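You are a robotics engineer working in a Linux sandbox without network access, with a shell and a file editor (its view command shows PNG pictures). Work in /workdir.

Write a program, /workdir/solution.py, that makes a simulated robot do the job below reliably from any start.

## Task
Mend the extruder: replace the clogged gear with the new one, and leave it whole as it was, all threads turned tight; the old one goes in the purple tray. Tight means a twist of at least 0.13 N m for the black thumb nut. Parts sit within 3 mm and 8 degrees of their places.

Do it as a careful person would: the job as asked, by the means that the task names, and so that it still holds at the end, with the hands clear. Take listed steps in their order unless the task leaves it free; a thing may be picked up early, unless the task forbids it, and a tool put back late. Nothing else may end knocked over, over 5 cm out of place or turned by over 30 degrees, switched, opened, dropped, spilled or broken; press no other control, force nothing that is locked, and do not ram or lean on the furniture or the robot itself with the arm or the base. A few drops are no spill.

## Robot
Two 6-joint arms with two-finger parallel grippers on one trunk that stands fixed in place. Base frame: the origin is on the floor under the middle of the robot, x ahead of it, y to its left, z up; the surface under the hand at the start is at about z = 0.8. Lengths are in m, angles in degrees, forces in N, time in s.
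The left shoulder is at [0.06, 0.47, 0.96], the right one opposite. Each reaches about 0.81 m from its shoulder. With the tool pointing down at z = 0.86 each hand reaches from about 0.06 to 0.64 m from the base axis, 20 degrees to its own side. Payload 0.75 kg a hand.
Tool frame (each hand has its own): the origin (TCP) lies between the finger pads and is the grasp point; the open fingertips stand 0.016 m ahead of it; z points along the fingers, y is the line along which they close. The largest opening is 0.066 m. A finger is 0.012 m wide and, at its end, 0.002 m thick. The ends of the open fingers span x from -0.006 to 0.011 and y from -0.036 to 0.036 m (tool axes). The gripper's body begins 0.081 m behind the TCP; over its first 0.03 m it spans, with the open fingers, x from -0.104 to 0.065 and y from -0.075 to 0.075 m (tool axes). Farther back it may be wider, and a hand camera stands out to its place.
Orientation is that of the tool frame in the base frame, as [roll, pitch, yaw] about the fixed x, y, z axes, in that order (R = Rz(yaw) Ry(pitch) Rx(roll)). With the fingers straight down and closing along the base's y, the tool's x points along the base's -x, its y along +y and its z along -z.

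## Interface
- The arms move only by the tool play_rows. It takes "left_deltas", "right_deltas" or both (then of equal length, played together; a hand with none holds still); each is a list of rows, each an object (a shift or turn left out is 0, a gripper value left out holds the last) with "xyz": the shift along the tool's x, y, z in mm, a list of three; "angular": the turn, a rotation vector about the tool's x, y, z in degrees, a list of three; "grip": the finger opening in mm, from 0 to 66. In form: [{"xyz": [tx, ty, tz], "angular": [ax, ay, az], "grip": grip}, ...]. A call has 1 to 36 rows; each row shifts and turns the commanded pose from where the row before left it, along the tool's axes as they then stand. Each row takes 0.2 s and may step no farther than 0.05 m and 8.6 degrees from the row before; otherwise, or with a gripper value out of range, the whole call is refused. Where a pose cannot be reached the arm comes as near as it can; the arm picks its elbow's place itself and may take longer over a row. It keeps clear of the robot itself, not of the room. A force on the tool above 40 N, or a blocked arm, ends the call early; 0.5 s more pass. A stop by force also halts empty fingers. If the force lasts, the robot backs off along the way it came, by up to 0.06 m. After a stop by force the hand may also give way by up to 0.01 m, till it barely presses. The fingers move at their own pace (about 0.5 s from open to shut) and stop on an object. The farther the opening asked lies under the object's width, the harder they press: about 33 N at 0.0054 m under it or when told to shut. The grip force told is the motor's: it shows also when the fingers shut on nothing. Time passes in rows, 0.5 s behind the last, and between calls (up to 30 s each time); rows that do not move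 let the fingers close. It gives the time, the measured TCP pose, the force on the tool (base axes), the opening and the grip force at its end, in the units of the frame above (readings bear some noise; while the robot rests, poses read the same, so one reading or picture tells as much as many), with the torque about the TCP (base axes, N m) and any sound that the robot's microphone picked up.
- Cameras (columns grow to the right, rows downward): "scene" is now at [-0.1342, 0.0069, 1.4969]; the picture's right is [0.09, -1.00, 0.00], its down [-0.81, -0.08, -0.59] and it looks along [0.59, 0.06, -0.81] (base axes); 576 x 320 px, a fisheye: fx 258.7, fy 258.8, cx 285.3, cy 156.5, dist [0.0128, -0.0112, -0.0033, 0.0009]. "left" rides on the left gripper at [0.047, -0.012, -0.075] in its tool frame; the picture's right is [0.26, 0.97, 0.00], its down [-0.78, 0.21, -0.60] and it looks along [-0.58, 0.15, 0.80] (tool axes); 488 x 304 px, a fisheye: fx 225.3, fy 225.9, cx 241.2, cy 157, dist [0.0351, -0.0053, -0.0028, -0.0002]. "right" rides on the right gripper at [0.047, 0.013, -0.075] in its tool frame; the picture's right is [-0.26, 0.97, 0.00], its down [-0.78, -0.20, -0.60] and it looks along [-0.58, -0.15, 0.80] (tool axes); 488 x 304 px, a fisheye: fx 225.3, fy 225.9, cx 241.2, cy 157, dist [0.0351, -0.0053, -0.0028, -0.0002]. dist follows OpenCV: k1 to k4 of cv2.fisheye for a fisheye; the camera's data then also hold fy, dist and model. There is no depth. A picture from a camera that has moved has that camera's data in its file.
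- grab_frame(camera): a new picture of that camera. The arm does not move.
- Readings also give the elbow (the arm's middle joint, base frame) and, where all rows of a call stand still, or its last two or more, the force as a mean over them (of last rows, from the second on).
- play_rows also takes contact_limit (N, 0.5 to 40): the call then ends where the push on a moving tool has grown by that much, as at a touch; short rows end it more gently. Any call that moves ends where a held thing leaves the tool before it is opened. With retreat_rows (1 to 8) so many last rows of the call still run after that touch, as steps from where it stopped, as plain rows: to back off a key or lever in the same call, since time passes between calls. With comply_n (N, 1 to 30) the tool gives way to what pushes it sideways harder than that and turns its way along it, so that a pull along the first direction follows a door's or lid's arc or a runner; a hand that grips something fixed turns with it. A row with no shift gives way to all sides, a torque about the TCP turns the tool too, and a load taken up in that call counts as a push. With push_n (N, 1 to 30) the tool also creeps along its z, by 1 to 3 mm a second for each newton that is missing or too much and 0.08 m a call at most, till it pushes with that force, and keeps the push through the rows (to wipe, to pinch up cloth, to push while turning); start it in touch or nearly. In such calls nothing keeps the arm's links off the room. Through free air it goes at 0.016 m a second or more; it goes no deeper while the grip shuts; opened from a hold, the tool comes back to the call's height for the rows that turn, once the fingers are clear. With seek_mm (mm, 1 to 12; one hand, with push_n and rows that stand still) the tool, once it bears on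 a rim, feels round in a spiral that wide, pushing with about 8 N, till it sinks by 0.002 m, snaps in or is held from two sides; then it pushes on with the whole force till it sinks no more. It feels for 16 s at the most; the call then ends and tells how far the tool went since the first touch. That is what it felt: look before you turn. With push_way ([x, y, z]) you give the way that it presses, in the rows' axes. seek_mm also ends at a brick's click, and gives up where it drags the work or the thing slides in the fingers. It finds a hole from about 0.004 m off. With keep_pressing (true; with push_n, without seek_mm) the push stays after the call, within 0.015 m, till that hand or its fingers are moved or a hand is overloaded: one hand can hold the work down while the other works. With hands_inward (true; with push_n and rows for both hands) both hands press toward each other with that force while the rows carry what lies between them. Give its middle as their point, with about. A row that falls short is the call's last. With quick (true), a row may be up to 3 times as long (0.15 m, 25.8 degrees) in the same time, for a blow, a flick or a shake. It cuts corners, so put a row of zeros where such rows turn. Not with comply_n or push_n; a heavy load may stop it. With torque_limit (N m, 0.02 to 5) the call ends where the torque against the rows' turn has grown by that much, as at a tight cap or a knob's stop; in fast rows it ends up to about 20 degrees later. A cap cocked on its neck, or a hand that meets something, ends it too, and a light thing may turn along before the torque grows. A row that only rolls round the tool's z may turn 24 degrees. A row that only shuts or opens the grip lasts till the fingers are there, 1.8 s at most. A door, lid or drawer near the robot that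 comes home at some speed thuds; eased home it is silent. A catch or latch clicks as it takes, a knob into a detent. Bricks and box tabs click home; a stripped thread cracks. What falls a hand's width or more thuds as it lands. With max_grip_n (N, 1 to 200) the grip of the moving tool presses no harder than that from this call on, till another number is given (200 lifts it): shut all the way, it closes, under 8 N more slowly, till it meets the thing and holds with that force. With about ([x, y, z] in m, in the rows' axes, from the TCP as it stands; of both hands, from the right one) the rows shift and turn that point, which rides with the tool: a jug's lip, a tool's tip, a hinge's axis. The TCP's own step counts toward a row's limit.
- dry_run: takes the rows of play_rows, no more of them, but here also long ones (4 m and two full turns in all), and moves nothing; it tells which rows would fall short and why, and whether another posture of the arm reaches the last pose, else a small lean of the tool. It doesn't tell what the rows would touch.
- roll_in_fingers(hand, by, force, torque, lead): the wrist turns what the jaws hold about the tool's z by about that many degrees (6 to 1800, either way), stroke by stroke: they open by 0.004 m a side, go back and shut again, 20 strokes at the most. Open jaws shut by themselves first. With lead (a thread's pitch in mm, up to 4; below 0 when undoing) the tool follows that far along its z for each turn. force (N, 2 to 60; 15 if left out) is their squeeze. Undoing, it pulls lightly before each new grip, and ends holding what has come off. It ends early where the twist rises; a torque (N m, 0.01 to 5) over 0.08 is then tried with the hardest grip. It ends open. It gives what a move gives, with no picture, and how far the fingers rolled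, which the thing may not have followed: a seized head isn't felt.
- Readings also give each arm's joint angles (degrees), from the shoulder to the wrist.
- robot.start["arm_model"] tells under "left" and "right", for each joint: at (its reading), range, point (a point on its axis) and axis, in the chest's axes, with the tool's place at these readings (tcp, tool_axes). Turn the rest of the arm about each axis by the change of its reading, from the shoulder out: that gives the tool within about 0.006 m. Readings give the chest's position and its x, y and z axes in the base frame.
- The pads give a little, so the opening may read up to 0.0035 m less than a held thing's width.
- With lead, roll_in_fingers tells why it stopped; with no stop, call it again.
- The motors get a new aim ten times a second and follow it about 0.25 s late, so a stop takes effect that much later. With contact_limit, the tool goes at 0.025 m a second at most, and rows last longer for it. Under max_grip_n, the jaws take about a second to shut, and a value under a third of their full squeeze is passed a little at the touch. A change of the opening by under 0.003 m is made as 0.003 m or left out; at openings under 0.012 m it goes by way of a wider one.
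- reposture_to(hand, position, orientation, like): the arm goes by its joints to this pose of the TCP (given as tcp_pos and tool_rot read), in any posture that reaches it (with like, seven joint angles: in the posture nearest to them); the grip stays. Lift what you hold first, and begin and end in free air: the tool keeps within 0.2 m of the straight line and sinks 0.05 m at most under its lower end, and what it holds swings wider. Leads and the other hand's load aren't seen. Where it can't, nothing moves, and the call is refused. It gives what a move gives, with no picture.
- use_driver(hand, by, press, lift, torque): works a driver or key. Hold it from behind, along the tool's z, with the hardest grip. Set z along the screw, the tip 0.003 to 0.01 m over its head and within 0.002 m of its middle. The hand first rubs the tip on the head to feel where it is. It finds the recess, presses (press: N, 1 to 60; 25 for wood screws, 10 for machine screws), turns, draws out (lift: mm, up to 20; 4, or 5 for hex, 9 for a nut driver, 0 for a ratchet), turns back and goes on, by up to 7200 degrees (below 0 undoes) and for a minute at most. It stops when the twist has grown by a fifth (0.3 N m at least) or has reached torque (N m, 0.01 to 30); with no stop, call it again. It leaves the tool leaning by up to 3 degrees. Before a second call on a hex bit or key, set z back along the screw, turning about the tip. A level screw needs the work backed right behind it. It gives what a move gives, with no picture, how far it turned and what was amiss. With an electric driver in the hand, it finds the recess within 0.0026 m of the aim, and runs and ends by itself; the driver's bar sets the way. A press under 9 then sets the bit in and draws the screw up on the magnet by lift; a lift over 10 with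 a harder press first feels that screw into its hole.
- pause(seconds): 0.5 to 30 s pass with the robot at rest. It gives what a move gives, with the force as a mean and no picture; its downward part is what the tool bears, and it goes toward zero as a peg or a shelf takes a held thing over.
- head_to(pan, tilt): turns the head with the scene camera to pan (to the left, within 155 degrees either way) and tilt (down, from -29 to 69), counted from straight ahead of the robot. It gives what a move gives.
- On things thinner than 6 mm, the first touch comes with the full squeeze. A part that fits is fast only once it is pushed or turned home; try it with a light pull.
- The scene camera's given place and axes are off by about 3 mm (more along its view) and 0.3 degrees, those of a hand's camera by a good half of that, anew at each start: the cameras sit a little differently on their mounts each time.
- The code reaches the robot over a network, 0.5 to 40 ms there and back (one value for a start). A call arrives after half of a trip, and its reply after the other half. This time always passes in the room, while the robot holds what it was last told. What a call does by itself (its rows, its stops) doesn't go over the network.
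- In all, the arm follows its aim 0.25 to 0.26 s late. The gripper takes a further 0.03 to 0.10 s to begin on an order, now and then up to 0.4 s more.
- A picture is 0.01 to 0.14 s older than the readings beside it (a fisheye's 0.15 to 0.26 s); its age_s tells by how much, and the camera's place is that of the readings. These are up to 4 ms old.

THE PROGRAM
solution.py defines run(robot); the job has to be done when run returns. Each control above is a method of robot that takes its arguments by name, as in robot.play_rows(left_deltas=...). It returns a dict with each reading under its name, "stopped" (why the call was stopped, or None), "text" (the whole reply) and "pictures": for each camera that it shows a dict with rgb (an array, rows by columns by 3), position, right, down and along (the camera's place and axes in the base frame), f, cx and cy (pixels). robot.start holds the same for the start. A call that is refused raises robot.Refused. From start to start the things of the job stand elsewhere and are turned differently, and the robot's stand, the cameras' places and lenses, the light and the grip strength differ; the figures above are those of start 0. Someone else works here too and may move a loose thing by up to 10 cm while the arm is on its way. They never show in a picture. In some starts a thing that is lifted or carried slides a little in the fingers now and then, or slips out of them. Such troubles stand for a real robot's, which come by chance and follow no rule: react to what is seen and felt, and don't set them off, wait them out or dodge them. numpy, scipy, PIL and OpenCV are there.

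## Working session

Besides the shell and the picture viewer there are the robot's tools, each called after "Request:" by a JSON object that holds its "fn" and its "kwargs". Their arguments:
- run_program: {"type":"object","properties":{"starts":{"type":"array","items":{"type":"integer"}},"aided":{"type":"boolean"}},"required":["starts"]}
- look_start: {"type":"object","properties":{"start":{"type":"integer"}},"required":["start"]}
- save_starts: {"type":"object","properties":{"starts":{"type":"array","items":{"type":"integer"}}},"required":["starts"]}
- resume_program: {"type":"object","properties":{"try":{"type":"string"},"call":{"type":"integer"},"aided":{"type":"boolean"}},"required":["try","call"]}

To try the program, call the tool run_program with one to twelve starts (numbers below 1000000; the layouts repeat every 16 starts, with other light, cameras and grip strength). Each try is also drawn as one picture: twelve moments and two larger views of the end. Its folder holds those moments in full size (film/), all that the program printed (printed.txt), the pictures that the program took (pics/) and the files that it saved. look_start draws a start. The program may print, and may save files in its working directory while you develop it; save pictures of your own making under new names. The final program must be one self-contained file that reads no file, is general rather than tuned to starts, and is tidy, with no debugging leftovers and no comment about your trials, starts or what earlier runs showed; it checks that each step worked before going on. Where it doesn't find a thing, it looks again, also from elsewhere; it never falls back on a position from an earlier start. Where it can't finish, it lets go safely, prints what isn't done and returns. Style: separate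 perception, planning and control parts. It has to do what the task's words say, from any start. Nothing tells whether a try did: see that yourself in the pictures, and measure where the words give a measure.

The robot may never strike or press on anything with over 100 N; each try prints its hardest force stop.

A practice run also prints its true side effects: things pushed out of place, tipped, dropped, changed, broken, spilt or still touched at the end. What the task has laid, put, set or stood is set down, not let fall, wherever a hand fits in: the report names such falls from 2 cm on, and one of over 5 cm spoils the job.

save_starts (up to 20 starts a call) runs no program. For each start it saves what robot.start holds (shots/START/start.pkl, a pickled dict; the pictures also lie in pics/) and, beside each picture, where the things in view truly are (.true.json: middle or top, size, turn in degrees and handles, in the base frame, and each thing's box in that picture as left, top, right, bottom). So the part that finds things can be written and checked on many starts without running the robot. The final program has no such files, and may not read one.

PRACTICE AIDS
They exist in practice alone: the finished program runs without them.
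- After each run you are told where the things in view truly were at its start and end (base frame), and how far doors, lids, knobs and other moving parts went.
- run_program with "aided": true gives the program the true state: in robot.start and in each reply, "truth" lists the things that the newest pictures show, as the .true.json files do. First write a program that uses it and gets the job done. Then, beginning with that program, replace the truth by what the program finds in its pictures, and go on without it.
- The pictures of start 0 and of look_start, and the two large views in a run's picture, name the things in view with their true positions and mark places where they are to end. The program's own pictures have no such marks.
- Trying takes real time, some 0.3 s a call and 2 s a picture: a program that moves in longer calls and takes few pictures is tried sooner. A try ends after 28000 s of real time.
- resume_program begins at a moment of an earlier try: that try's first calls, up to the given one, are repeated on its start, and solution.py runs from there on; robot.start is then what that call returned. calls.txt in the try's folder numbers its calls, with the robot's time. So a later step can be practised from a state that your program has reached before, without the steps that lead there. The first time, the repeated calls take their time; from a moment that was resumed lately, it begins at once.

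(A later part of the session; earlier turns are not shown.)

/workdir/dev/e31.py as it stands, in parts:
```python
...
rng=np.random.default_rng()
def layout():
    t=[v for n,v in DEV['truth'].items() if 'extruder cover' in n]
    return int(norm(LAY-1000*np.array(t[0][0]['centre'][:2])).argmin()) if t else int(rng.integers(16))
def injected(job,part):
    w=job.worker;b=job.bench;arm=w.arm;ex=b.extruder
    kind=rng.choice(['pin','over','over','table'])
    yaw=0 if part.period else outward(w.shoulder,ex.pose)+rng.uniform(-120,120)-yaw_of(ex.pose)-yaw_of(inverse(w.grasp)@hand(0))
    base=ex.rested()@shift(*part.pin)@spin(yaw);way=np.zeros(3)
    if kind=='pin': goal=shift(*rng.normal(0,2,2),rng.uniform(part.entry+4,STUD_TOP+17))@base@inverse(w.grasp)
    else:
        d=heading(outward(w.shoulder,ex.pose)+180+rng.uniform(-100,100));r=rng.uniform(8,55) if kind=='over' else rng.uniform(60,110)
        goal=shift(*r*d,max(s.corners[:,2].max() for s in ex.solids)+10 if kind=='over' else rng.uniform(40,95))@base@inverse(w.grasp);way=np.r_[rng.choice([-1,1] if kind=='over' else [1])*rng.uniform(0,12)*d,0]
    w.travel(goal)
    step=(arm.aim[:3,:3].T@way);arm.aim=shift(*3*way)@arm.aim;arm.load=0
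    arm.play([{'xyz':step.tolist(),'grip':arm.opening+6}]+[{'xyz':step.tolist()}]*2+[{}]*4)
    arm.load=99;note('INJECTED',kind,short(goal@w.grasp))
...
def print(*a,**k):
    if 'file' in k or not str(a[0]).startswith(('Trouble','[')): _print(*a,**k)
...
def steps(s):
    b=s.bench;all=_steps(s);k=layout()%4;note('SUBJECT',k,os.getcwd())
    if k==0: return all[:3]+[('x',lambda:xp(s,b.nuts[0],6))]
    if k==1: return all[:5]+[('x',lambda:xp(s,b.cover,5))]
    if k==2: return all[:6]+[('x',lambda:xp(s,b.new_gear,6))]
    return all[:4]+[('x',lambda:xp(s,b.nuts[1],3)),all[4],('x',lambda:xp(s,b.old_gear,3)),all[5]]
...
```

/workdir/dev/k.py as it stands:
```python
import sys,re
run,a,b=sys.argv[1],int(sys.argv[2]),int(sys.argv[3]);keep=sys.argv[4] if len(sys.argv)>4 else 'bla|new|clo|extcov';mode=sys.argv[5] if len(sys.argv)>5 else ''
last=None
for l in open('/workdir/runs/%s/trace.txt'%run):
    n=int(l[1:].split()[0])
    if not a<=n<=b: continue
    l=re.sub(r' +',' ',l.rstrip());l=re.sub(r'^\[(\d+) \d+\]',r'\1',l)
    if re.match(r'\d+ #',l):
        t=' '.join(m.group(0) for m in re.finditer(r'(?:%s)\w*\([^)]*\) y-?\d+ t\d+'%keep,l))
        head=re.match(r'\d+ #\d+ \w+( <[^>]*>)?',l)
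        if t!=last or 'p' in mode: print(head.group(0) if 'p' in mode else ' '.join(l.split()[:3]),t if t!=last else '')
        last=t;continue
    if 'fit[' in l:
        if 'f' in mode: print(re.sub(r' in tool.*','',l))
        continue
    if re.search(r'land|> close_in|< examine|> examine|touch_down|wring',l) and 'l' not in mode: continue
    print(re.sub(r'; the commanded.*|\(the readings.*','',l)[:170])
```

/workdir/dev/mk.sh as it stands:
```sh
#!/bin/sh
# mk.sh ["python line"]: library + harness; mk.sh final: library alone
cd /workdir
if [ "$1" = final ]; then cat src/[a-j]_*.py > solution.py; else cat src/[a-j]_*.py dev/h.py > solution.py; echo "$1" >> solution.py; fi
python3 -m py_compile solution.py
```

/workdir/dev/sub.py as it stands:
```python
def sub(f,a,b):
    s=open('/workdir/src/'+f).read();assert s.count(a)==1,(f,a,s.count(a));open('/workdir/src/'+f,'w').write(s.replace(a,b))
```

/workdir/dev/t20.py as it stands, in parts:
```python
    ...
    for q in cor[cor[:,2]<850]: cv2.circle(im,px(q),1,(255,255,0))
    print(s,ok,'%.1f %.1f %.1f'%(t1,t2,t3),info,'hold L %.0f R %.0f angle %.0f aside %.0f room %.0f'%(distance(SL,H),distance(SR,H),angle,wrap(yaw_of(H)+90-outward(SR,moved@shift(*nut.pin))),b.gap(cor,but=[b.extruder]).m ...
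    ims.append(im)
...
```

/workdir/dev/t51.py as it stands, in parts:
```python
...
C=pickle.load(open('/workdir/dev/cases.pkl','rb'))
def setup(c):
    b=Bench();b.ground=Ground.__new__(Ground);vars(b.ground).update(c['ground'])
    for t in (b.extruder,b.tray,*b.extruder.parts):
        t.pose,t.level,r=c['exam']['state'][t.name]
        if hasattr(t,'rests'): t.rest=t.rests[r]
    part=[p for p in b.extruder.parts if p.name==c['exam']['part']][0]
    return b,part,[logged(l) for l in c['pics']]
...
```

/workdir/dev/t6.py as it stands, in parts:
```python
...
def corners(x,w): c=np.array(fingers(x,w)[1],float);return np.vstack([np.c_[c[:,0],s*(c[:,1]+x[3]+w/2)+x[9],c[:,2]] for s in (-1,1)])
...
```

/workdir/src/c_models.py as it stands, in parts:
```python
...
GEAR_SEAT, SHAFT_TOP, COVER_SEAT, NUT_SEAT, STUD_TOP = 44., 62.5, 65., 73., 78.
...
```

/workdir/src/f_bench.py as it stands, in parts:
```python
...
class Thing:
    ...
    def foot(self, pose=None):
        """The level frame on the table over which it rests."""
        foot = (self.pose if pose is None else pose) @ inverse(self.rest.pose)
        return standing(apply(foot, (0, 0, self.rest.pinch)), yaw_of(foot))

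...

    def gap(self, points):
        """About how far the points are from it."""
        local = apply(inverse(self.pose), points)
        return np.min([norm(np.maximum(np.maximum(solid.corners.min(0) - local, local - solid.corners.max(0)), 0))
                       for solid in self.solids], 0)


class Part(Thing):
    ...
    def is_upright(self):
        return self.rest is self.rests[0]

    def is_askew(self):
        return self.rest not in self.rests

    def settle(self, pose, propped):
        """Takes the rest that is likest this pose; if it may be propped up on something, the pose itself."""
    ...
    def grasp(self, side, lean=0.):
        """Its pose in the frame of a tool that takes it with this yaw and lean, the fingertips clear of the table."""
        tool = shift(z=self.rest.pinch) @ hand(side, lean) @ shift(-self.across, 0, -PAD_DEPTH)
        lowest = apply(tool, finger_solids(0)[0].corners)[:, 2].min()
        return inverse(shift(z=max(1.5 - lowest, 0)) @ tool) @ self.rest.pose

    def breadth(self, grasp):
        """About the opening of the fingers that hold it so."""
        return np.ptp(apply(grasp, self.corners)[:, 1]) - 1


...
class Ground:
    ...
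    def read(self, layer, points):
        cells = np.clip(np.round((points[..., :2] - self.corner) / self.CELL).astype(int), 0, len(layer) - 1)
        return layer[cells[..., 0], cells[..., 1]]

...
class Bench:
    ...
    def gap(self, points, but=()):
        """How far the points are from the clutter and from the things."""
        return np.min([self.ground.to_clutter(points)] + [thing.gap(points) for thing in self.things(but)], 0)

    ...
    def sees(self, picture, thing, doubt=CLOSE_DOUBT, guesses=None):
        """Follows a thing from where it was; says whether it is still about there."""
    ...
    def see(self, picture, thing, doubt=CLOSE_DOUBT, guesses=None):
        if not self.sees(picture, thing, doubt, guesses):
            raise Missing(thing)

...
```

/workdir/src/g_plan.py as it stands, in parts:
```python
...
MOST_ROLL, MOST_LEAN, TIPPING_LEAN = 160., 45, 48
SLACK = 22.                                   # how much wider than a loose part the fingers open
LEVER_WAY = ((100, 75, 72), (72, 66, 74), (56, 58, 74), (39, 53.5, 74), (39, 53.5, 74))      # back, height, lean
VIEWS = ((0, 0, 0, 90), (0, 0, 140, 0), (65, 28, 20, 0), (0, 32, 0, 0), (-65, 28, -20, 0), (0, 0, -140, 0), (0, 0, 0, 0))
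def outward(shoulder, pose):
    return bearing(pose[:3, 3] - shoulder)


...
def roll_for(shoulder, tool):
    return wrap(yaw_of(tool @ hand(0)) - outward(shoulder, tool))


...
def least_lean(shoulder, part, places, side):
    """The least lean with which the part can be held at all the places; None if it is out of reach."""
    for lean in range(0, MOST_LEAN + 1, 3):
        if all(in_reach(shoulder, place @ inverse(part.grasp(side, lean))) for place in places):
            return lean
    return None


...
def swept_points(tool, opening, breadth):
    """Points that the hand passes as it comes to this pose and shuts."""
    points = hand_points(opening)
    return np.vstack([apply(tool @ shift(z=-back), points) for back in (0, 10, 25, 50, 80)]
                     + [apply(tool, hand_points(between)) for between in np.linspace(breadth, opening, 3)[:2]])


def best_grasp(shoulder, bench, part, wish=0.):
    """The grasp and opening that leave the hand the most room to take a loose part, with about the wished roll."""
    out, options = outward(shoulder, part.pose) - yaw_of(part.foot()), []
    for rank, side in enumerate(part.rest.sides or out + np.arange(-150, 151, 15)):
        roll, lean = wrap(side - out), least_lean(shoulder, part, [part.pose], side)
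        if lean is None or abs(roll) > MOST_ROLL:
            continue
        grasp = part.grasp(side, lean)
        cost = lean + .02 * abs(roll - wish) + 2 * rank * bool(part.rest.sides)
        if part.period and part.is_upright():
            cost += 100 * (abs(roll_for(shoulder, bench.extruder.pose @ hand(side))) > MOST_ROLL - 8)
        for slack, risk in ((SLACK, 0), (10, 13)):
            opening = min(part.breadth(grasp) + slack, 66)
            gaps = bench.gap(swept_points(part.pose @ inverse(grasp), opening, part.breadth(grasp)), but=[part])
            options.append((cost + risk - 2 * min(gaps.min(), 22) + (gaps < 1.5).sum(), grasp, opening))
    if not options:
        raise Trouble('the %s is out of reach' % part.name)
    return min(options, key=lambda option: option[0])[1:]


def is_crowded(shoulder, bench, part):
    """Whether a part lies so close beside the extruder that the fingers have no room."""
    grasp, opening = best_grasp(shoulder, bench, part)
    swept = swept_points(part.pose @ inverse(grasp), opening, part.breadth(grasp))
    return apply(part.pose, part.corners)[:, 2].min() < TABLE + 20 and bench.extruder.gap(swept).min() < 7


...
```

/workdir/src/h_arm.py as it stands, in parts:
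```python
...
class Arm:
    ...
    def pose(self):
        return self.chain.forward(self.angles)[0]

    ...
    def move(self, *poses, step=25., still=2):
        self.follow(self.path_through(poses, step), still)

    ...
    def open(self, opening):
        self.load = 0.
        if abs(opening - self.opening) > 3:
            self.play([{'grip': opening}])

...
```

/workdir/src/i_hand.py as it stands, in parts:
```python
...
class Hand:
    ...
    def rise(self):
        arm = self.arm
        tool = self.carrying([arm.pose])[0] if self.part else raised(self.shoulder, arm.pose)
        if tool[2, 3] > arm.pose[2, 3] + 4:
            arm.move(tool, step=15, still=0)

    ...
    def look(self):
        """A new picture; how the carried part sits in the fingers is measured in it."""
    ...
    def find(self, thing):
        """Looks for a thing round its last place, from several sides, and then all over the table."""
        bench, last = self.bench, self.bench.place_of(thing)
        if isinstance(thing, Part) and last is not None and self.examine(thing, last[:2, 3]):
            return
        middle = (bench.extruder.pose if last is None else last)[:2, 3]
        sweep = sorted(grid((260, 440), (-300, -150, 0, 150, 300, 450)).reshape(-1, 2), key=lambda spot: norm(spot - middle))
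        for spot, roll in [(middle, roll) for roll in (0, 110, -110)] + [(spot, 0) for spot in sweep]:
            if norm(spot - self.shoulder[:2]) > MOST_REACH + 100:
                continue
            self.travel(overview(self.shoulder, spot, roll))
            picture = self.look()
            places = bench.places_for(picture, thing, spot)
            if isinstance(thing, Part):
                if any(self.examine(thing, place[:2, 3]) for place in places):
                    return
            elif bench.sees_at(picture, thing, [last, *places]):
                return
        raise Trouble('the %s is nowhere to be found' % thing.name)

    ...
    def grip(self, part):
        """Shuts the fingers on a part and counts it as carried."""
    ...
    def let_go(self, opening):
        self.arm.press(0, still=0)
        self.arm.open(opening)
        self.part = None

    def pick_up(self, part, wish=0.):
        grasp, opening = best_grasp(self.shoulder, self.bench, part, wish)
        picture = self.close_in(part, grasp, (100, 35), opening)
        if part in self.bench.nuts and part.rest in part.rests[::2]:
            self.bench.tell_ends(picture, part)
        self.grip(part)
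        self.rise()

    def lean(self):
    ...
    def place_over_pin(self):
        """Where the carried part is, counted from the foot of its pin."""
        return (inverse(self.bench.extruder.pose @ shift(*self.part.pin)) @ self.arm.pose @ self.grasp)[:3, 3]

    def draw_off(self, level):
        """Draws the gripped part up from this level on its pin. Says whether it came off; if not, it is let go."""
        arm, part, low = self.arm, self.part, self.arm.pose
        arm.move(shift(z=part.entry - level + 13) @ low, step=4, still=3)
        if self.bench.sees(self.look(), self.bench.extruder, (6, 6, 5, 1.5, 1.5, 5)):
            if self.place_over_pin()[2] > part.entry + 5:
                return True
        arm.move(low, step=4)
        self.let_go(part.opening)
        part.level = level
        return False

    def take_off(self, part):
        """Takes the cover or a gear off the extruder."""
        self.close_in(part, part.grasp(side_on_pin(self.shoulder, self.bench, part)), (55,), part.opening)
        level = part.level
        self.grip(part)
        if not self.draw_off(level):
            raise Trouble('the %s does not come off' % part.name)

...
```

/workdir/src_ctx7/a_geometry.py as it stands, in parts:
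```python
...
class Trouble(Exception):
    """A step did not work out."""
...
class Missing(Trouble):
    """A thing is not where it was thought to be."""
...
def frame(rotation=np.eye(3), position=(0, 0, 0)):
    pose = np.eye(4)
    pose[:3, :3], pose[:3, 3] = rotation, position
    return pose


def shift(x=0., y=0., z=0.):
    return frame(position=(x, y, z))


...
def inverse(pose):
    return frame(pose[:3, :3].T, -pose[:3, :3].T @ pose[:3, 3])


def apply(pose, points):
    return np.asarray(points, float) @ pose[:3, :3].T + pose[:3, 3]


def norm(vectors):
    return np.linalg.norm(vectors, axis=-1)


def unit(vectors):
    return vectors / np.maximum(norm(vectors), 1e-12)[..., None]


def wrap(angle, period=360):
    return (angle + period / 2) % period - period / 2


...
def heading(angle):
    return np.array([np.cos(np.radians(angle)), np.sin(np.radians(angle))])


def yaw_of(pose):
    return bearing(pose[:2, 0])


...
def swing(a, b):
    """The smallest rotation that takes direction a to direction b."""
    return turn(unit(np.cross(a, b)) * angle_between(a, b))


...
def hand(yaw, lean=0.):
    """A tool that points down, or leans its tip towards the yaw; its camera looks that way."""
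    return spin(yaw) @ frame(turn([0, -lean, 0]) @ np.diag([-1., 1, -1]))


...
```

```bash
cd /workdir && grep -n "INJECTED\|RECOVERED" runs/040_start70/trace.txt runs/040_start74/trace.txt runs/040_start71/trace.txt | cut -c1-150; python3 dev/k.py 040_start74 255 445 'new' | grep -v "^[0-9]* #[0-9]* [a-z_]* $" | cut -c1-170 | head -70
```

```text
runs/040_start70/trace.txt:225:[274 382]  INJECTED over <319.8 287.3 888.0 y-124.5 t-0.0,0.0>
runs/040_start70/trace.txt:270:[327 448]  RECOVERED 0 88 s
runs/040_start70/trace.txt:271:[330 455]  INJECTED pin <429.9 248.2 872.2 y-37.9 t-0.0,0.0>
runs/040_start74/trace.txt:228:[278 376]  INJECTED over <409.8 283.7 888.0 y-49.8 t-0.0,0.0>
runs/040_start71/trace.txt:179:[232 317]  INJECTED table <289.9 194.8 877.1 y-61.3 t-0.0,-0.0>
runs/040_start71/trace.txt:202:[259 350]  RECOVERED 0 49 s
runs/040_start71/trace.txt:204:[262 356]  INJECTED over <314.5 88.5 888.0 y7.4 t-0.0,-0.0>
runs/040_start71/trace.txt:252:[315 427]  RECOVERED 1 78 s
runs/040_start71/trace.txt:253:[317 432]  INJECTED pin <398.6 124.2 883.0 y148.9 t0.0,-0.0>
257 #44 put_in_tray newgea(335,161,10) y82 t0
257 > set_down <356.1 39.1 829.6 y124.5 t0.0,0.0> 6
264 === done; next ck6 at call 264
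264 === STEP 6 <lambda>
264 crowded False gap 39.9 opening 36
264 > pick_up new gear 0
273 < close_in =
274 shuts_on 14.09 = True 13.5
278 !! None ['heard: thud, thud'] clock: 375.8|left_tcp_pos: [0.4062, 0.3029, 0.9203]|left_tool_rot: [179.3, -2.7, 80.0]|left_contact_force: [3.0, -1.8, -0.6]|left_mean f
278 INJECTED over <409.8 283.7 888.0 y-49.8 t-0.0,0.0>
278 !!! RECOVER x
281 > find new gear
293 attitude 0.51 <420.5 236.0 862.1 y-0.4 t46.9,1.4> mid [428.7 236.2 867.9] from [427.6 241. 864. ]
293 attitude 0.21 <416.6 240.4 888.6 y-95.0 t6.9,55.3> mid [417.8 250. 886.2] from [417.6 248.5 879. ]
293 attitude 0.08 <412.2 273.7 854.5 y60.0 t9.5,13.0> mid [413.9 276. 864.1] from [415.1 273.5 866.5]
293 examine ( ) new gear [407.6 301. ] = False rest 0 askew 0 level None <407.6 301.0 800.0 y-49.8 t0.0,0.0>
297 places_for new gear [407.6 301. ] = ()
300 places_for new gear [407.6 301. ] = ()
303 places_for new gear [407.6 301. ] = ()
306 places_for new gear [440 300] = ()
308 places_for new gear [260 300] = ()
310 places_for new gear [440 450] = ()
312 places_for new gear [440 150] = ()
314 places_for new gear [260 450] = ()
316 places_for new gear [260 150] = ()
318 places_for new gear [440 0] = ()
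320 places_for new gear [260 0] = ()
322 places_for new gear [ 440 -150] = ()
324 places_for new gear [ 260 -150] = ()
326 places_for new gear [ 260 -300] = ()
326 !!! RECOVER the new gear is nowhere to be found
327 crowded False gap 7.1 opening 35
327 > pick_up new gear 0
331 !!! RECOVER the new gear is not where it was
332 > find new gear
344 attitude 0.30 <416.1 240.6 868.6 y0.0 t47.6,1.0> mid [424.4 240.7 874.2] from [422.6 243.5 871.5]
344 attitude 0.21 <419.2 247.1 872.4 y149.7 t-26.8,22.1> mid [414.6 251. 880.3] from [415.1 253.5 886.5]
344 attitude 0.35 <425.5 240.7 854.6 y-53.3 t46.4,-30.5> mid [433.6 235.4 857.1] from [432.6 241. 854. ]
344 examine ( ) new gear [407.6 301. ] = False rest 0 askew 0 level None <407.6 301.0 800.0 y-49.8 t0.0,0.0>
348 places_for new gear [407.6 301. ] = ()
351 places_for new gear [407.6 301. ] = ()
354 places_for new gear [407.6 301. ] = ()
357 places_for new gear [440 300] = ()
359 places_for new gear [260 300] = ()
361 places_for new gear [440 450] = ()
363 places_for new gear [440 150] = ()
365 places_for new gear [260 450] = ()
367 places_for new gear [260 150] = ()
369 places_for new gear [440 0] = ()
371 places_for new gear [260 0] = ()
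373 places_for new gear [ 440 -150] = ()
375 places_for new gear [ 260 -150] = ()
377 places_for new gear [ 260 -300] = ()
377 !!! RECOVER the new gear is nowhere to be found
378 crowded True gap 6.6 opening 35
378 > drag post [ 0. -70.]
385 < close_in =
386 shuts_on 7.62 = True 8.5
391 > drag post
391 > find new gear
404 attitude 0.29 <393.2 229.3 877.7 y46.8 t47.1,22.1> mid [401.4 233.2 881.9] from [397.6 241. 886.5]
404 attitude 0.05 <445.3 236.8 877.2 y119.7 t-15.9,20.0> mid [442.5 240.3 886.1] from [442.6 241. 884. ]
404 attitude 0.18 <420.7 237.8 891.0 y0.2 t-52.2,-3.2> mid [411.6 237.2 886.9] from [417.6 241. 886.5]
404 examine ( ) new gear [407.6 301. ] = False rest 0 askew 0 level None <407.6 301.0 800.0 y-49.8 t0.0,0.0>
408 places_for new gear [407.6 301. ] = ()
411 places_for new gear [407.6 301. ] = ()
414 places_for new gear [407.6 301. ] = ()
417 places_for new gear [440 300] = ()
419 places_for new gear [260 300] = ()
421 places_for new gear [440 450] = ()
```

```bash
cd /workdir && python3 dev/k.py 040_start71 315 345 'bla' | grep -v "^[0-9]* #[0-9]* [a-z_]* $" | cut -c1-170 | head -12; python3 dev/k.py 040_start70 327 425 'new|extmot' | grep -v "^[0-9]* #[0-9]* [a-z_]* $" | cut -c1-170 | head -60
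```

```text
315 RECOVERED 1 78 s
317 INJECTED pin <398.6 124.2 883.0 y148.9 t0.0,-0.0>
317 !!! RECOVER x
318 !! None ['heard: thud, thud'] clock: 433.0|left_tcp_pos: [0.3995, 0.1159, 0.8982]|left_tool_rot: [178.6, 1.3, 143.1]|left_contact_force: [2.7, -2.3, 1.4]|left_ft_torq
320 > find second nut
324 #57 examine blanut(-200,-2300,-790) y69 t90 blanut(443,202,6) y125 t0
328 #58 examine blanut(-258,-2421,-790) y-75 t90 blanut(443,202,6) y125 t0
332 attitude 0.00 <427.6 140.5 797.5 y0.0 t0.0,0.0> mid [427.6 140.5 804. ] from [427.6 140.5 804. ]
332 attitude 0.06 <454.0 97.6 849.1 y0.2 t32.7,6.4> mid [457.7 98.4 854.4] from [460.1 95.5 859. ]
332 attitude 0.00 <425.3 138.6 815.2 y120.0 t-9.0,16.8> mid [424.2 140.5 821.3] from [422.6 145.5 821.5]
332 examine ( ) second nut [400.1 125.5] = False rest 0 askew 0 level None <400.1 125.5 800.0 y149.1 t0.0,0.0>
336 places_for second nut [400.1 125.5] = (<519.7 133.5 800.0 y0.0 t0.0,0.0> <519.7 133.5 800.0 y0.0 t0.0,0.0> <487.3 80.7 800.0 y0.0 t0.0,0.0>)
327 RECOVERED 0 88 s
330 INJECTED pin <429.9 248.2 872.2 y-37.9 t-0.0,0.0>
330 !!! RECOVER x
333 > find new gear
336 #60 examine extmot(427,241,39) y-68 t0 newgea(436,259,51) y-20 t90
344 attitude 0.63 <426.0 251.0 851.2 y-115.8 t21.4,52.8> mid [429.7 260.3 850.2] from [429.4 259.9 851.5]
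344 attitude 0.00 <425.5 253.2 827.8 y47.9 t37.9,36.8> mid [432.1 259.6 831.7] from [431.9 262.4 831.5]
344 attitude 0.47 <426.7 252.5 851.2 y58.8 t23.2,45.1> mid [430.8 260.4 855.9] from [429.4 259.9 871.5]
344 examine ( ) new gear [429.4 249.9] = True rest 1 askew 1 level None <426.0 251.0 851.2 y64.2 t21.4,52.8>
344 crowded False gap 0.0 opening 42
344 > pick_up new gear 0
354 < close_in =
355 shuts_on 20.43 = False 24.6
355 !!! RECOVER the new gear is not where it was
358 > find new gear
362 #66 examine extmot(428,245,39) y-70 t0 newgea(437,260,51) y-19 t90
370 attitude 0.59 <433.5 270.3 849.3 y-123.0 t-18.2,-52.4> mid [430.4 261.2 851.9] from [429.7 261. 854. ]
370 attitude 0.00 <436.1 252.3 835.1 y-73.7 t-22.0,52.9> mid [432.3 261.5 834.7] from [432.2 263.5 834. ]
370 attitude 0.47 <427.8 251.9 858.6 y-94.6 t20.8,53.4> mid [431.5 261.2 858.6] from [432.2 261. 874. ]
370 examine ( ) new gear [427.2 251. ] = True rest 1 askew 1 level None <433.5 270.3 849.3 y68.6 t-18.2,-52.4>
370 crowded False gap 0.0 opening 44
370 > pick_up new gear 0
380 < close_in =
381 shuts_on 22.09 = True 24.2
382 > put_at [310. 260.]
382 > set_down <317.1 266.9 821.8 y148.1 t-0.0,0.1> 4
385 !! stopped in row 5 (left hand): the force on the tool passed its limit at 58 N 
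386 !!! RECOVER the left arm was stopped: stopped in row 5 (left hand): the force on the tool passed its limit at 58 N 
386 > put_at [250. 210.]
386 > set_down <258.7 214.7 821.8 y132.3 t-0.0,0.1> 4
387 !! stopped in row 7 (left hand): the force on the tool passed its limit at 43 N 
388 !!! RECOVER the left arm was stopped: stopped in row 7 (left hand): the force on the tool passed its limit at 43 N 
388 > put_at [280. 70.]
388 > set_down <289.3 73.5 821.8 y124.7 t0.0,0.1> 4
390 !! stopped in row 7 (left hand): the force on the tool passed its limit at 44 N 
391 !!! RECOVER the left arm was stopped: stopped in row 7 (left hand): the force on the tool passed its limit at 44 N 
391 > put_at [240. -10.]
391 > set_down <249.7 -8.1 821.8 y114.6 t0.0,0.1> 4
397 > find new gear
402 #72 examine extmot(254,-18,39) y-116 t0 newgea(270,-11,51) y-58 t91
406 #73 examine extmot(253,-18,39) y-116 t1 newgea(269,-11,52) y-58 t90
410 #74 examine extmot(253,-17,39) y-115 t0 newgea(269,-10,51) y-58 t91
410 attitude 0.12 <297.7 33.0 804.9 y-148.7 t-49.8,-28.4> mid [289. 28.1 805.1] from [290.7 25.5 804. ]
410 attitude 0.18 <233.0 -10.7 801.3 y-26.0 t39.4,-29.4> mid [239.8 -15.8 806.5] from [235.7 -14.5 804. ]
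410 attitude 0.13 <283.6 9.1 828.5 y-120.3 t17.2,39.9> mid [286.6 16. 822. ] from [283.2 15.5 819. ]
410 examine ( ) new gear [263.2 -12. ] = False rest 1 askew 1 level None <263.2 -12.0 807.2 y19.6 t-51.4,-20.6>
414 places_for new gear [263.2 -12. ] = ()
417 places_for new gear [263.2 -12. ] = (<281.8 6.6 800.0 y0.0 t0.0,0.0> <281.8 5.4 800.0 y0.0 t0.0,0.0>)
423 !! stopped in row 5 (left hand): the force on the tool passed its limit at 40 N 
```

```bash
cd /workdir && cat dev/t50.py | cut -c1-200; cp dev/cases.pkl dev/cases035.pkl
```

```text
exec(open('/workdir/dev/lib.py').read())
import re
NAMES={'first nut':'black thumb nut','second nut':'black thumb nut','cover':'extruder cover','new gear':'new gear','old gear':'clogged gear'}
cases=[]
for d in sorted(glob.glob('/workdir/runs/035_*')):
    L=pickle.load(open(d+'/log.pkl','rb'));g=None;seen=[]
    for i,l in enumerate(L):
        if 'exam' not in l: continue
        e=l['exam'];g=e['ground'] or g
        if i+2>=len(L): continue
        tr={}
        for k in range(max(i-3,0),min(i+6,len(L))):
            if abs(k-i-1)<=1 or not tr.get(NAMES[e['part']]):
                for n,ts in L[k]['truth'].items():
                    if abs(k-i-1)<=1:
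                        for t in ts:
                            if not any(norm(np.array(t['centre'])-u['centre'])<.003 for u in tr.get(n,[])): tr.setdefault(n,[]).append(t)
        ts=tr.get(NAMES[e['part']],[])
        if 'nut' in e['part']:
            o='second nut' if e['part']=='first nut' else 'first nut';p,lv,_=e['state'][o]
            op=p[:3,3] if p is not None else apply(e['state']['extruder'][0],(*STUDS[o=='second nut'],lv))
            ts=[t for t in ts if norm(1000*np.array(t['centre'])-op-(0,0,6))>20]
        t=min(ts,key=lambda t:norm(1000*np.array(t['centre'][:2])-e['spot'])) if ts else None
        c=None if t is None else 1000*np.array(t['centre'])
        near=c is not None and abs(c[:2]-e['spot']).max()<62
        key=(e['part'],tuple(np.round(c/6)) if near else None,tuple(np.round(e['spot']/(12 if near else 40))),tuple(np.round(e['state']['extruder'][0][:2,3]/10)) if near else 0)
        if key in seen: continue
        seen.append(key)
        cases.append(dict(run=d[-2:],i=i,pics=[{k:v for k,v in x.items() if k not in('exam','fits','poses')} for x in L[i:i+3]],exam=e,ground=g,truth=t if near else None,all=tr))
        if near: print(len(cases)-1,d[-2:],i,e['part'],e['spot'].round(),c,t['yaw'],t['tilt'],'ex d %.0f'%norm(c[:2]-e['state']['extruder'][0][:2,3]))
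print(len(cases),sum(c['truth'] is None for c in cases))
pickle.dump(cases,open('/workdir/dev/cases.pkl','wb'))
```

```bash
cd /workdir && cat src/b_solids.py | sed -n 1,84p; grep -n "\.gap(" src/*.py | cut -c1-150
```

```text
# ---------------------------------------------------------------- perception: shapes

class Block:
    """A convex solid of one colour."""

    def __init__(self, corners, colour, sharp=True):
        corners = np.array(corners, float)
        self.colour, self.sharp = colour, sharp
        self.corners, self.middle = corners, corners.mean(0)
        self.planes = np.unique(ConvexHull(corners).equations.round(6) + 0., axis=0)
        on = abs(corners @ self.planes[:, :3].T + self.planes[:, 3]) < 1e-3
        self.lines = [(corners[i], corners[j]) for i in range(len(corners)) for j in range(i)
                      if (on[i] & on[j]).sum() >= 2]

    def hit(self, eye, rays):
        slope = rays @ self.planes[:, :3].T
        slope[abs(slope) < 1e-9] = 1e-9
        reach = -(self.planes[:, :3] @ eye + self.planes[:, 3]) / slope
        enter = np.where(slope < 0, reach, -np.inf).max(1)
        leave = np.where(slope > 0, reach, np.inf).min(1)
        return np.where((enter < leave) & (enter > 0), enter, np.inf)

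    def edges(self, eye, step):
        points, ways = [], []
        for a, b in self.lines:
            count = int(norm(b - a) / step)
            points.append(np.linspace(a, b, count + 2)[1:-1])
            ways.append(np.tile(unit(b - a), (count, 1)))
        return np.vstack(points), np.vstack(ways)


class Rod:
    """An upright cylinder of one colour."""

    def __init__(self, x, y, diameter, low, high, colour, sharp=True):
        self.colour, self.sharp = colour, sharp
        self.middle = np.array([x, y, (low + high) / 2])
        self.radius, self.ends = diameter / 2, (low, high)
        self.corners = np.array([[*(self.middle[:2] + self.radius * heading(angle)), z]
                                 for angle in range(0, 360, 45) for z in self.ends])

    def hit(self, eye, rays):
        off = eye[:2] - self.middle[:2]
        a, b = np.maximum((rays[:, :2] ** 2).sum(1), 1e-12), rays[:, :2] @ off
        square = b * b - a * (off @ off - self.radius ** 2)
        root = np.sqrt(np.maximum(square, 0))
        climb = np.where(abs(rays[:, 2]) < 1e-9, 1e-9, rays[:, 2])
        caps = [(z - eye[2]) / climb for z in self.ends]
        enter = np.maximum((-b - root) / a, np.minimum(*caps))
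        leave = np.minimum((-b + root) / a, np.maximum(*caps))
        return np.where((square > 0) & (enter < leave) & (enter > 0), enter, np.inf)

    def edges(self, eye, step):
        angles = np.linspace(0, 360, max(10, int(2 * np.pi * self.radius / step)), endpoint=False)
        rim, along = self.middle[:2] + self.radius * heading(angles).T, heading(angles + 90).T
        near = self.ends[int(eye[2] > self.middle[2])]
        ends = self.ends if self.ends[1] - self.ends[0] > .1 else [near]
        points = [np.c_[rim, 0 * angles + z] for z in ends]
        ways = [np.c_[along, 0 * angles] for _ in ends]
        off = eye[:2] - self.middle[:2]
        if norm(off) > 1.1 * self.radius:
            heights = np.linspace(*self.ends, int((self.ends[1] - self.ends[0]) / step) + 2)[1:-1]
            for side in (-1, 1):
                angle = bearing(off) + side * np.degrees(np.arccos(self.radius / norm(off)))
                foot = self.middle[:2] + self.radius * heading(angle)
                points.append(np.c_[np.tile(foot, (len(heights), 1)), heights])
                ways.append(np.tile([0., 0, 1], (len(heights), 1)))
        return np.vstack(points), np.vstack(ways)


def box(xs, ys, zs, colour, sharp=True):
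    return Block([(x, y, z) for x in xs for y in ys for z in zs], colour, sharp)


def square(side, bevel, zs, colour, sharp=True):
    a, b = side / 2, side / 2 - bevel
    return Block([(i * x, j * y, z) for x, y in ((a, b), (b, a)) for i in (-1, 1) for j in (-1, 1) for z in zs],
                 colour, sharp)


def disc(x, y, diameter, z, colour):
    return Rod(x, y, diameter, z, z + .02, colour)


src/f_bench.py:196:        return np.min([self.ground.to_clutter(points)] + [thing.gap(points) for thing in self.things(but)], 0)
src/f_bench.py:297:            part.settle(pose, self.gap(apply(pose, [part.middle]), but=[part])[0] < part.radius + 3)
src/g_plan.py:116:            gaps = bench.gap(swept_points(part.pose @ inverse(grasp), opening, part.breadth(grasp)), but=[part])
src/g_plan.py:127:    return apply(part.pose, part.corners)[:, 2].min() < TABLE + 20 and bench.extruder.gap(swept).min() < 7
src/g_plan.py:134:    room = np.minimum(bench.gap(points), bench.ground.to_edge(points) + 10) - radius
src/g_plan.py:156:        return min(bench.gap(apply(foot, points)).min(), bench.gap(spot) - 30, bench.ground.to_edge(spot) - 50, 45)
src/g_plan.py:172:    return min(bench.gap(points, but=[bench.extruder]).min(), bench.ground.to_edge(points).min() - 10)
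src/g_plan.py:235:            room = bench.gap(apply(goal, corridor), but=[bench.extruder]).min()
```

```bash
cd /workdir && python3 - <<'E'
exec(open('dev/sub.py').read())
sub('b_solids.py','''class Block:
''','''def outside(excess):
    """The distance from a solid, below zero within it, given how far a point lies beyond each of its bounds."""
    return norm(np.maximum(excess, 0)) + np.minimum(excess.max(-1), 0)


class Block:
''')
sub('b_solids.py','''    def hit(self, eye, rays):
        slope =''','''    def gap(self, points):
        return outside(np.maximum(self.corners.min(0) - points, points - self.corners.max(0)))

    def hit(self, eye, rays):
        slope =''')
sub('b_solids.py','''    def hit(self, eye, rays):
        off =''','''    def gap(self, points):
        off = points - self.middle
        return outside(np.stack([norm(off[..., :2]) - self.radius, abs(off[..., 2]) - np.ptp(self.ends) / 2], -1))

    def hit(self, eye, rays):
        off =''')
sub('f_bench.py','''        return np.min([norm(np.maximum(np.maximum(solid.corners.min(0) - local, local - solid.corners.max(0)), 0))
                       for solid in self.solids], 0)''','''        return np.min([solid.gap(local) for solid in self.solids], 0)''')
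E
sh dev/mk.sh; cat dev/lib.py | head -5 | cut -c1-200; cat > dev/t57.py <<'E'
exec(open('/workdir/dev/t51.py').read().split("if __name__")[0])
sh=np.array([60,470,960.])
def wedge(mid,ax):
    b,part,pics=setup(C[69]);ax=unit(np.array(ax,float))
    T=b.extruder.pose@shift(*mid)@frame(swing(np.array([0,0,1.]),ax))@shift(0,0,-10);part.settle(T,True);return b,part
W=[((0.3,-9.9,51.5),(0.98,-0.17,0)),((-2.4,-9.9,51.5),(0.98,0.1,0)),((9.5,-11.4,53.5),(-0.93,-0.2,-0.32)),((-13.3,6.6,51.5),(-0.72,0.69,0)),((-10,3,51.5),(0,1,0)),((-9,9,51.5),(0.7,0.7,0))]
if __name__=='__main__':
  for mid,ax in W:
    b,part=wedge(mid,ax);R=[]
    for side in range(0,360,15):
      for up in (0,3):
        for along in (-4,0,4):
          for slack in (6,10):
            g=shift(along,0,up)@part.grasp(side,0);br=part.breadth(g)
            gp=b.extruder.gap(swept_points(part.pose@inverse(g),br+slack,br));R.append((round(gp.min(),1),side,up,along,slack,round(br)))
    R.sort(reverse=True);print(mid,R[:4],'| along0',[r for r in R if r[3]==0][:2],'| up0',[r for r in R if r[2]==0][:1],'| axis',[r for r in R if r[1]%90==0][:1])
E
python3 dev/t57.py | sed 's/np.float64//g'
```

```text
import sys,pickle,glob,time
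sys.path.insert(0,'/workdir/dev')
for f in sorted(glob.glob('/workdir/src/[a-j]_*.py')): exec(open(f).read())
from plot import grid as tile,plot
np.set_printoptions(suppress=True,precision=2,linewidth=180)
(0.3, -9.9, 51.5) [((2.8), 225, 3, -4, 10, 24), ((2.8), 225, 3, -4, 6, 24), ((2.5), 225, 0, -4, 6, 24), ((2.4), 225, 0, -4, 10, 24)] | along0 [((0.9), 240, 3, 0, 6, 24), ((0.9), 240, 0, 0, 6, 24)] | up0 [((2.5), 225, 0, -4, 6, 24)] | axis [((-0.6), 0, 3, 0, 6, 14)]
(-2.4, -9.9, 51.5) [((4.0), 30, 3, 4, 6, 22), ((3.9), 30, 3, 4, 10, 22), ((3.4), 30, 0, 4, 6, 22), ((3.1), 210, 3, 0, 6, 22)] | along0 [((3.1), 210, 3, 0, 6, 22), ((2.8), 210, 3, 0, 10, 22)] | up0 [((3.4), 30, 0, 4, 6, 22)] | axis [((-0.3), 0, 3, 0, 6, 14)]
(9.5, -11.4, 53.5) [((0.7), 270, 3, 4, 6, 23), ((0.7), 270, 0, 4, 6, 23), ((0.5), 120, 3, -4, 10, 24), ((0.5), 120, 3, -4, 6, 24)] | along0 [((0.2), 255, 3, 0, 6, 23), ((0.2), 75, 3, 0, 6, 23)] | up0 [((0.7), 270, 0, 4, 6, 23)] | axis [((0.7), 270, 3, 4, 6, 23)]
(-13.3, 6.6, 51.5) [((3.7), 0, 3, -4, 6, 14), ((2.5), 0, 3, -4, 10, 14), ((2.0), 180, 3, 4, 6, 14), ((1.0), 0, 3, 0, 6, 14)] | along0 [((1.0), 0, 3, 0, 6, 14), ((0.7), 0, 0, 0, 6, 14)] | up0 [((0.8), 0, 0, -4, 6, 14)] | axis [((3.7), 0, 3, -4, 6, 14)]
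(-10, 3, 51.5) [((2.5), 300, 3, -4, 10, 24), ((2.5), 300, 3, -4, 6, 24), ((2.5), 300, 0, -4, 10, 24), ((2.5), 300, 0, -4, 6, 24)] | along0 [((0.9), 315, 3, 0, 10, 24), ((0.9), 315, 3, 0, 6, 24)] | up0 [((2.5), 300, 0, -4, 10, 24)] | axis [((-0.5), 180, 3, -4, 6, 14)]
(-9, 9, 51.5) [((0.5), 120, 3, -4, 6, 24), ((0.5), 120, 0, -4, 6, 24), ((0.3), 300, 3, 4, 6, 24), ((0.3), 300, 0, 4, 6, 24)] | along0 [((-0.5), 345, 3, 0, 10, 19), ((-0.5), 345, 3, 0, 6, 19)] | up0 [((0.5), 120, 0, -4, 6, 24)] | axis [((0.1), 180, 3, 4, 6, 14)]
```

```bash
cd /workdir && python3 - <<'E'
exec(open('dev/sub.py').read())
s=open('src/g_plan.py').read()
a=s.index('def best_grasp');b=s.index('def is_crowded')
s=s[:a]+'''def best_grasp(shoulder, bench, part, wish=0.):
    """The grasp and opening that leave the hand the most room to take a loose part, with about the wished roll."""
    out, options = outward(shoulder, part.pose) - yaw_of(part.foot()), []
    sides = [(side, 2 * rank) for rank, side in enumerate(part.rest.sides)] or [(out + roll, 0) for roll in range(-150, 151, 15)]
    if part.is_askew() and not part.period:
        sides += [(side, 12) for side in range(0, 360, 15)]
    for side, cost in sides:
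        roll, lean = wrap(side - out), least_lean(shoulder, part, [part.pose], side)
        if lean is None or abs(roll) > MOST_ROLL:
            continue
        cost += lean + .02 * abs(roll - wish)
        if part.period and part.is_upright():
            cost += 100 * (abs(roll_for(shoulder, bench.extruder.pose @ hand(side))) > MOST_ROLL - 8)
        for slack, along, risk in PINCHES if part.is_askew() else PINCHES[:2]:
            grasp = shift(along) @ part.grasp(side, lean)
            opening = min(part.breadth(grasp) + slack, 66)
            gaps = bench.gap(swept_points(part.pose @ inverse(grasp), opening, part.breadth(grasp)), but=[part])
            options.append((cost + risk - 2 * min(gaps.min(), 22) + 12 * max(1.5 - gaps.min(), 0) + (gaps < 1).sum(), grasp, opening))
    if not options:
        raise Trouble('the %s is out of reach' % part.name)
    return min(options, key=lambda option: option[0])[1:]


'''+s[b:]
open('src/g_plan.py','w').write(s)
sub('g_plan.py','''LEVER_WAY =''','''PINCHES = ((SLACK, 0, 0), (10, 0, 13), (7, -3, 17), (7, 3, 17))                             # slack, shift, risk
LEVER_WAY =''')
sub('i_hand.py','''        raise Trouble('the %s is nowhere to be found' % thing.name)''','''        raise Missing(thing)''')
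sub('i_hand.py','''        self.grip(part)
        self.rise()
''','''        wedged = self.bench.extruder.gap(apply(part.pose, part.middle)) < part.radius
        self.grip(part)
        if wedged and not self.draw_off(None):
            raise Missing(part)
        self.rise()
''')
s=open('src/i_hand.py').read()
a=s.index('    def draw_off');b=s.index('    def take_off')
s=s[:a]+'''    def draw_off(self, level):
        """Draws the gripped part up, from this level if it is on its pin. Says whether it came free; if not, it is let go."""
        arm, part, low = self.arm, self.part, self.arm.pose
        lift = 22 if level is None else part.entry - level + 13
        free = self.place_over_pin()[2] + lift - 8
        arm.move(shift(z=lift) @ low, step=4, still=3)
        if self.bench.sees(self.look(), self.bench.extruder, (6, 6, 5, 1.5, 1.5, 5)) and self.place_over_pin()[2] > free:
            return True
        arm.move(low, step=4)
        self.let_go(part.opening)
        part.pose, part.level = low @ self.gripped if level is None else None, level
        return False

'''+s[b:]
open('src/i_hand.py','w').write(s)
E
grep -n "class Missing" -A8 src/a_geometry.py; grep -n "def norm" -A3 src/a_geometry.py; sh dev/mk.sh; cat > dev/t58.py <<'E'
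exec(open('/workdir/dev/t57.py').read().split("if __name__")[0].replace('.split("if __name__")[0]','.split("if __n"+"ame__")[0]')) if 0 else None
src=open('/workdir/dev/t57.py').read();exec(src[:src.rindex("if __name__")])
for mid,ax in W:
    b,part=wedge(mid,ax);t0=time.time();g,o=best_grasp(sh,b,part);br=part.breadth(g)
    print(mid,'side %.0f'%yaw_of(inverse(part.foot())@part.pose@inverse(g)@hand(0)),'breadth %.0f open %.0f gap %.1f'%(br,o,b.extruder.gap(swept_points(part.pose@inverse(g),o,br)).min()),apply(g,part.middle).round(1),'%.1fs'%(time.time()-t0),b.extruder.gap(apply(part.pose,part.middle)),part.radius)
E
python3 dev/t58.py
```

```text
25:class Missing(Trouble):
26-    """A thing is not where it was thought to be."""
27-
28-    def __init__(self, thing):
29-        super().__init__('the %s is not where it was' % thing.name)
30-        self.thing = thing
31-
32-
33-# ---------------------------------------------------------------- geometry
66:def norm(vectors):
67-    return np.linalg.norm(vectors, axis=-1)
68-
69-
(0.3, -9.9, 51.5) side -135 breadth 24 open 31 gap 2.4 [-1.  0. 13.] 1.6s 7.404544411531512 12.470064153804502
(-2.4, -9.9, 51.5) side -150 breadth 22 open 32 gap 1.8 [ 2.  0. 13.] 1.7s 7.68675610780976 12.470064153804502
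(9.5, -11.4, 53.5) side 90 breadth 23 open 30 gap 0.4 [-1. -0. 13.] 1.7s 6.872607669481079 12.470064153804502
(-13.3, 6.6, 51.5) side 0 breadth 14 open 21 gap 0.7 [-1. -0. 13.] 1.2s 8.5 12.470064153804502
(-10, 3, 51.5) side -45 breadth 24 open 46 gap 0.9 [ 2. -0. 13.] 1.2s 7.940306508910551 12.470064153804502
(-9, 9, 51.5) side -15 breadth 19 open 41 gap -0.1 [ 2. -0. 13.] 1.2s 8.276472678623424 12.470064153804502
```

```bash
cd /workdir && python3 - <<'E'
s=open('dev/e31.py').read()
s=s.replace("kind=rng.choice(['pin','over','over','table'])","kind='pin'").replace("shift(*rng.normal(0,2,2),rng.uniform(part.entry+4,STUD_TOP+17))","shift(*rng.uniform(3,10)*heading(rng.uniform(0,360)),rng.uniform(72,88))").replace("k=layout()%4;","k=2;").replace("b.new_gear,6","b.new_gear,7")
open('dev/e33.py','w').write(s)
E
sh dev/mk.sh "$(cat dev/e33.py)"
```

```text
(no output)
```

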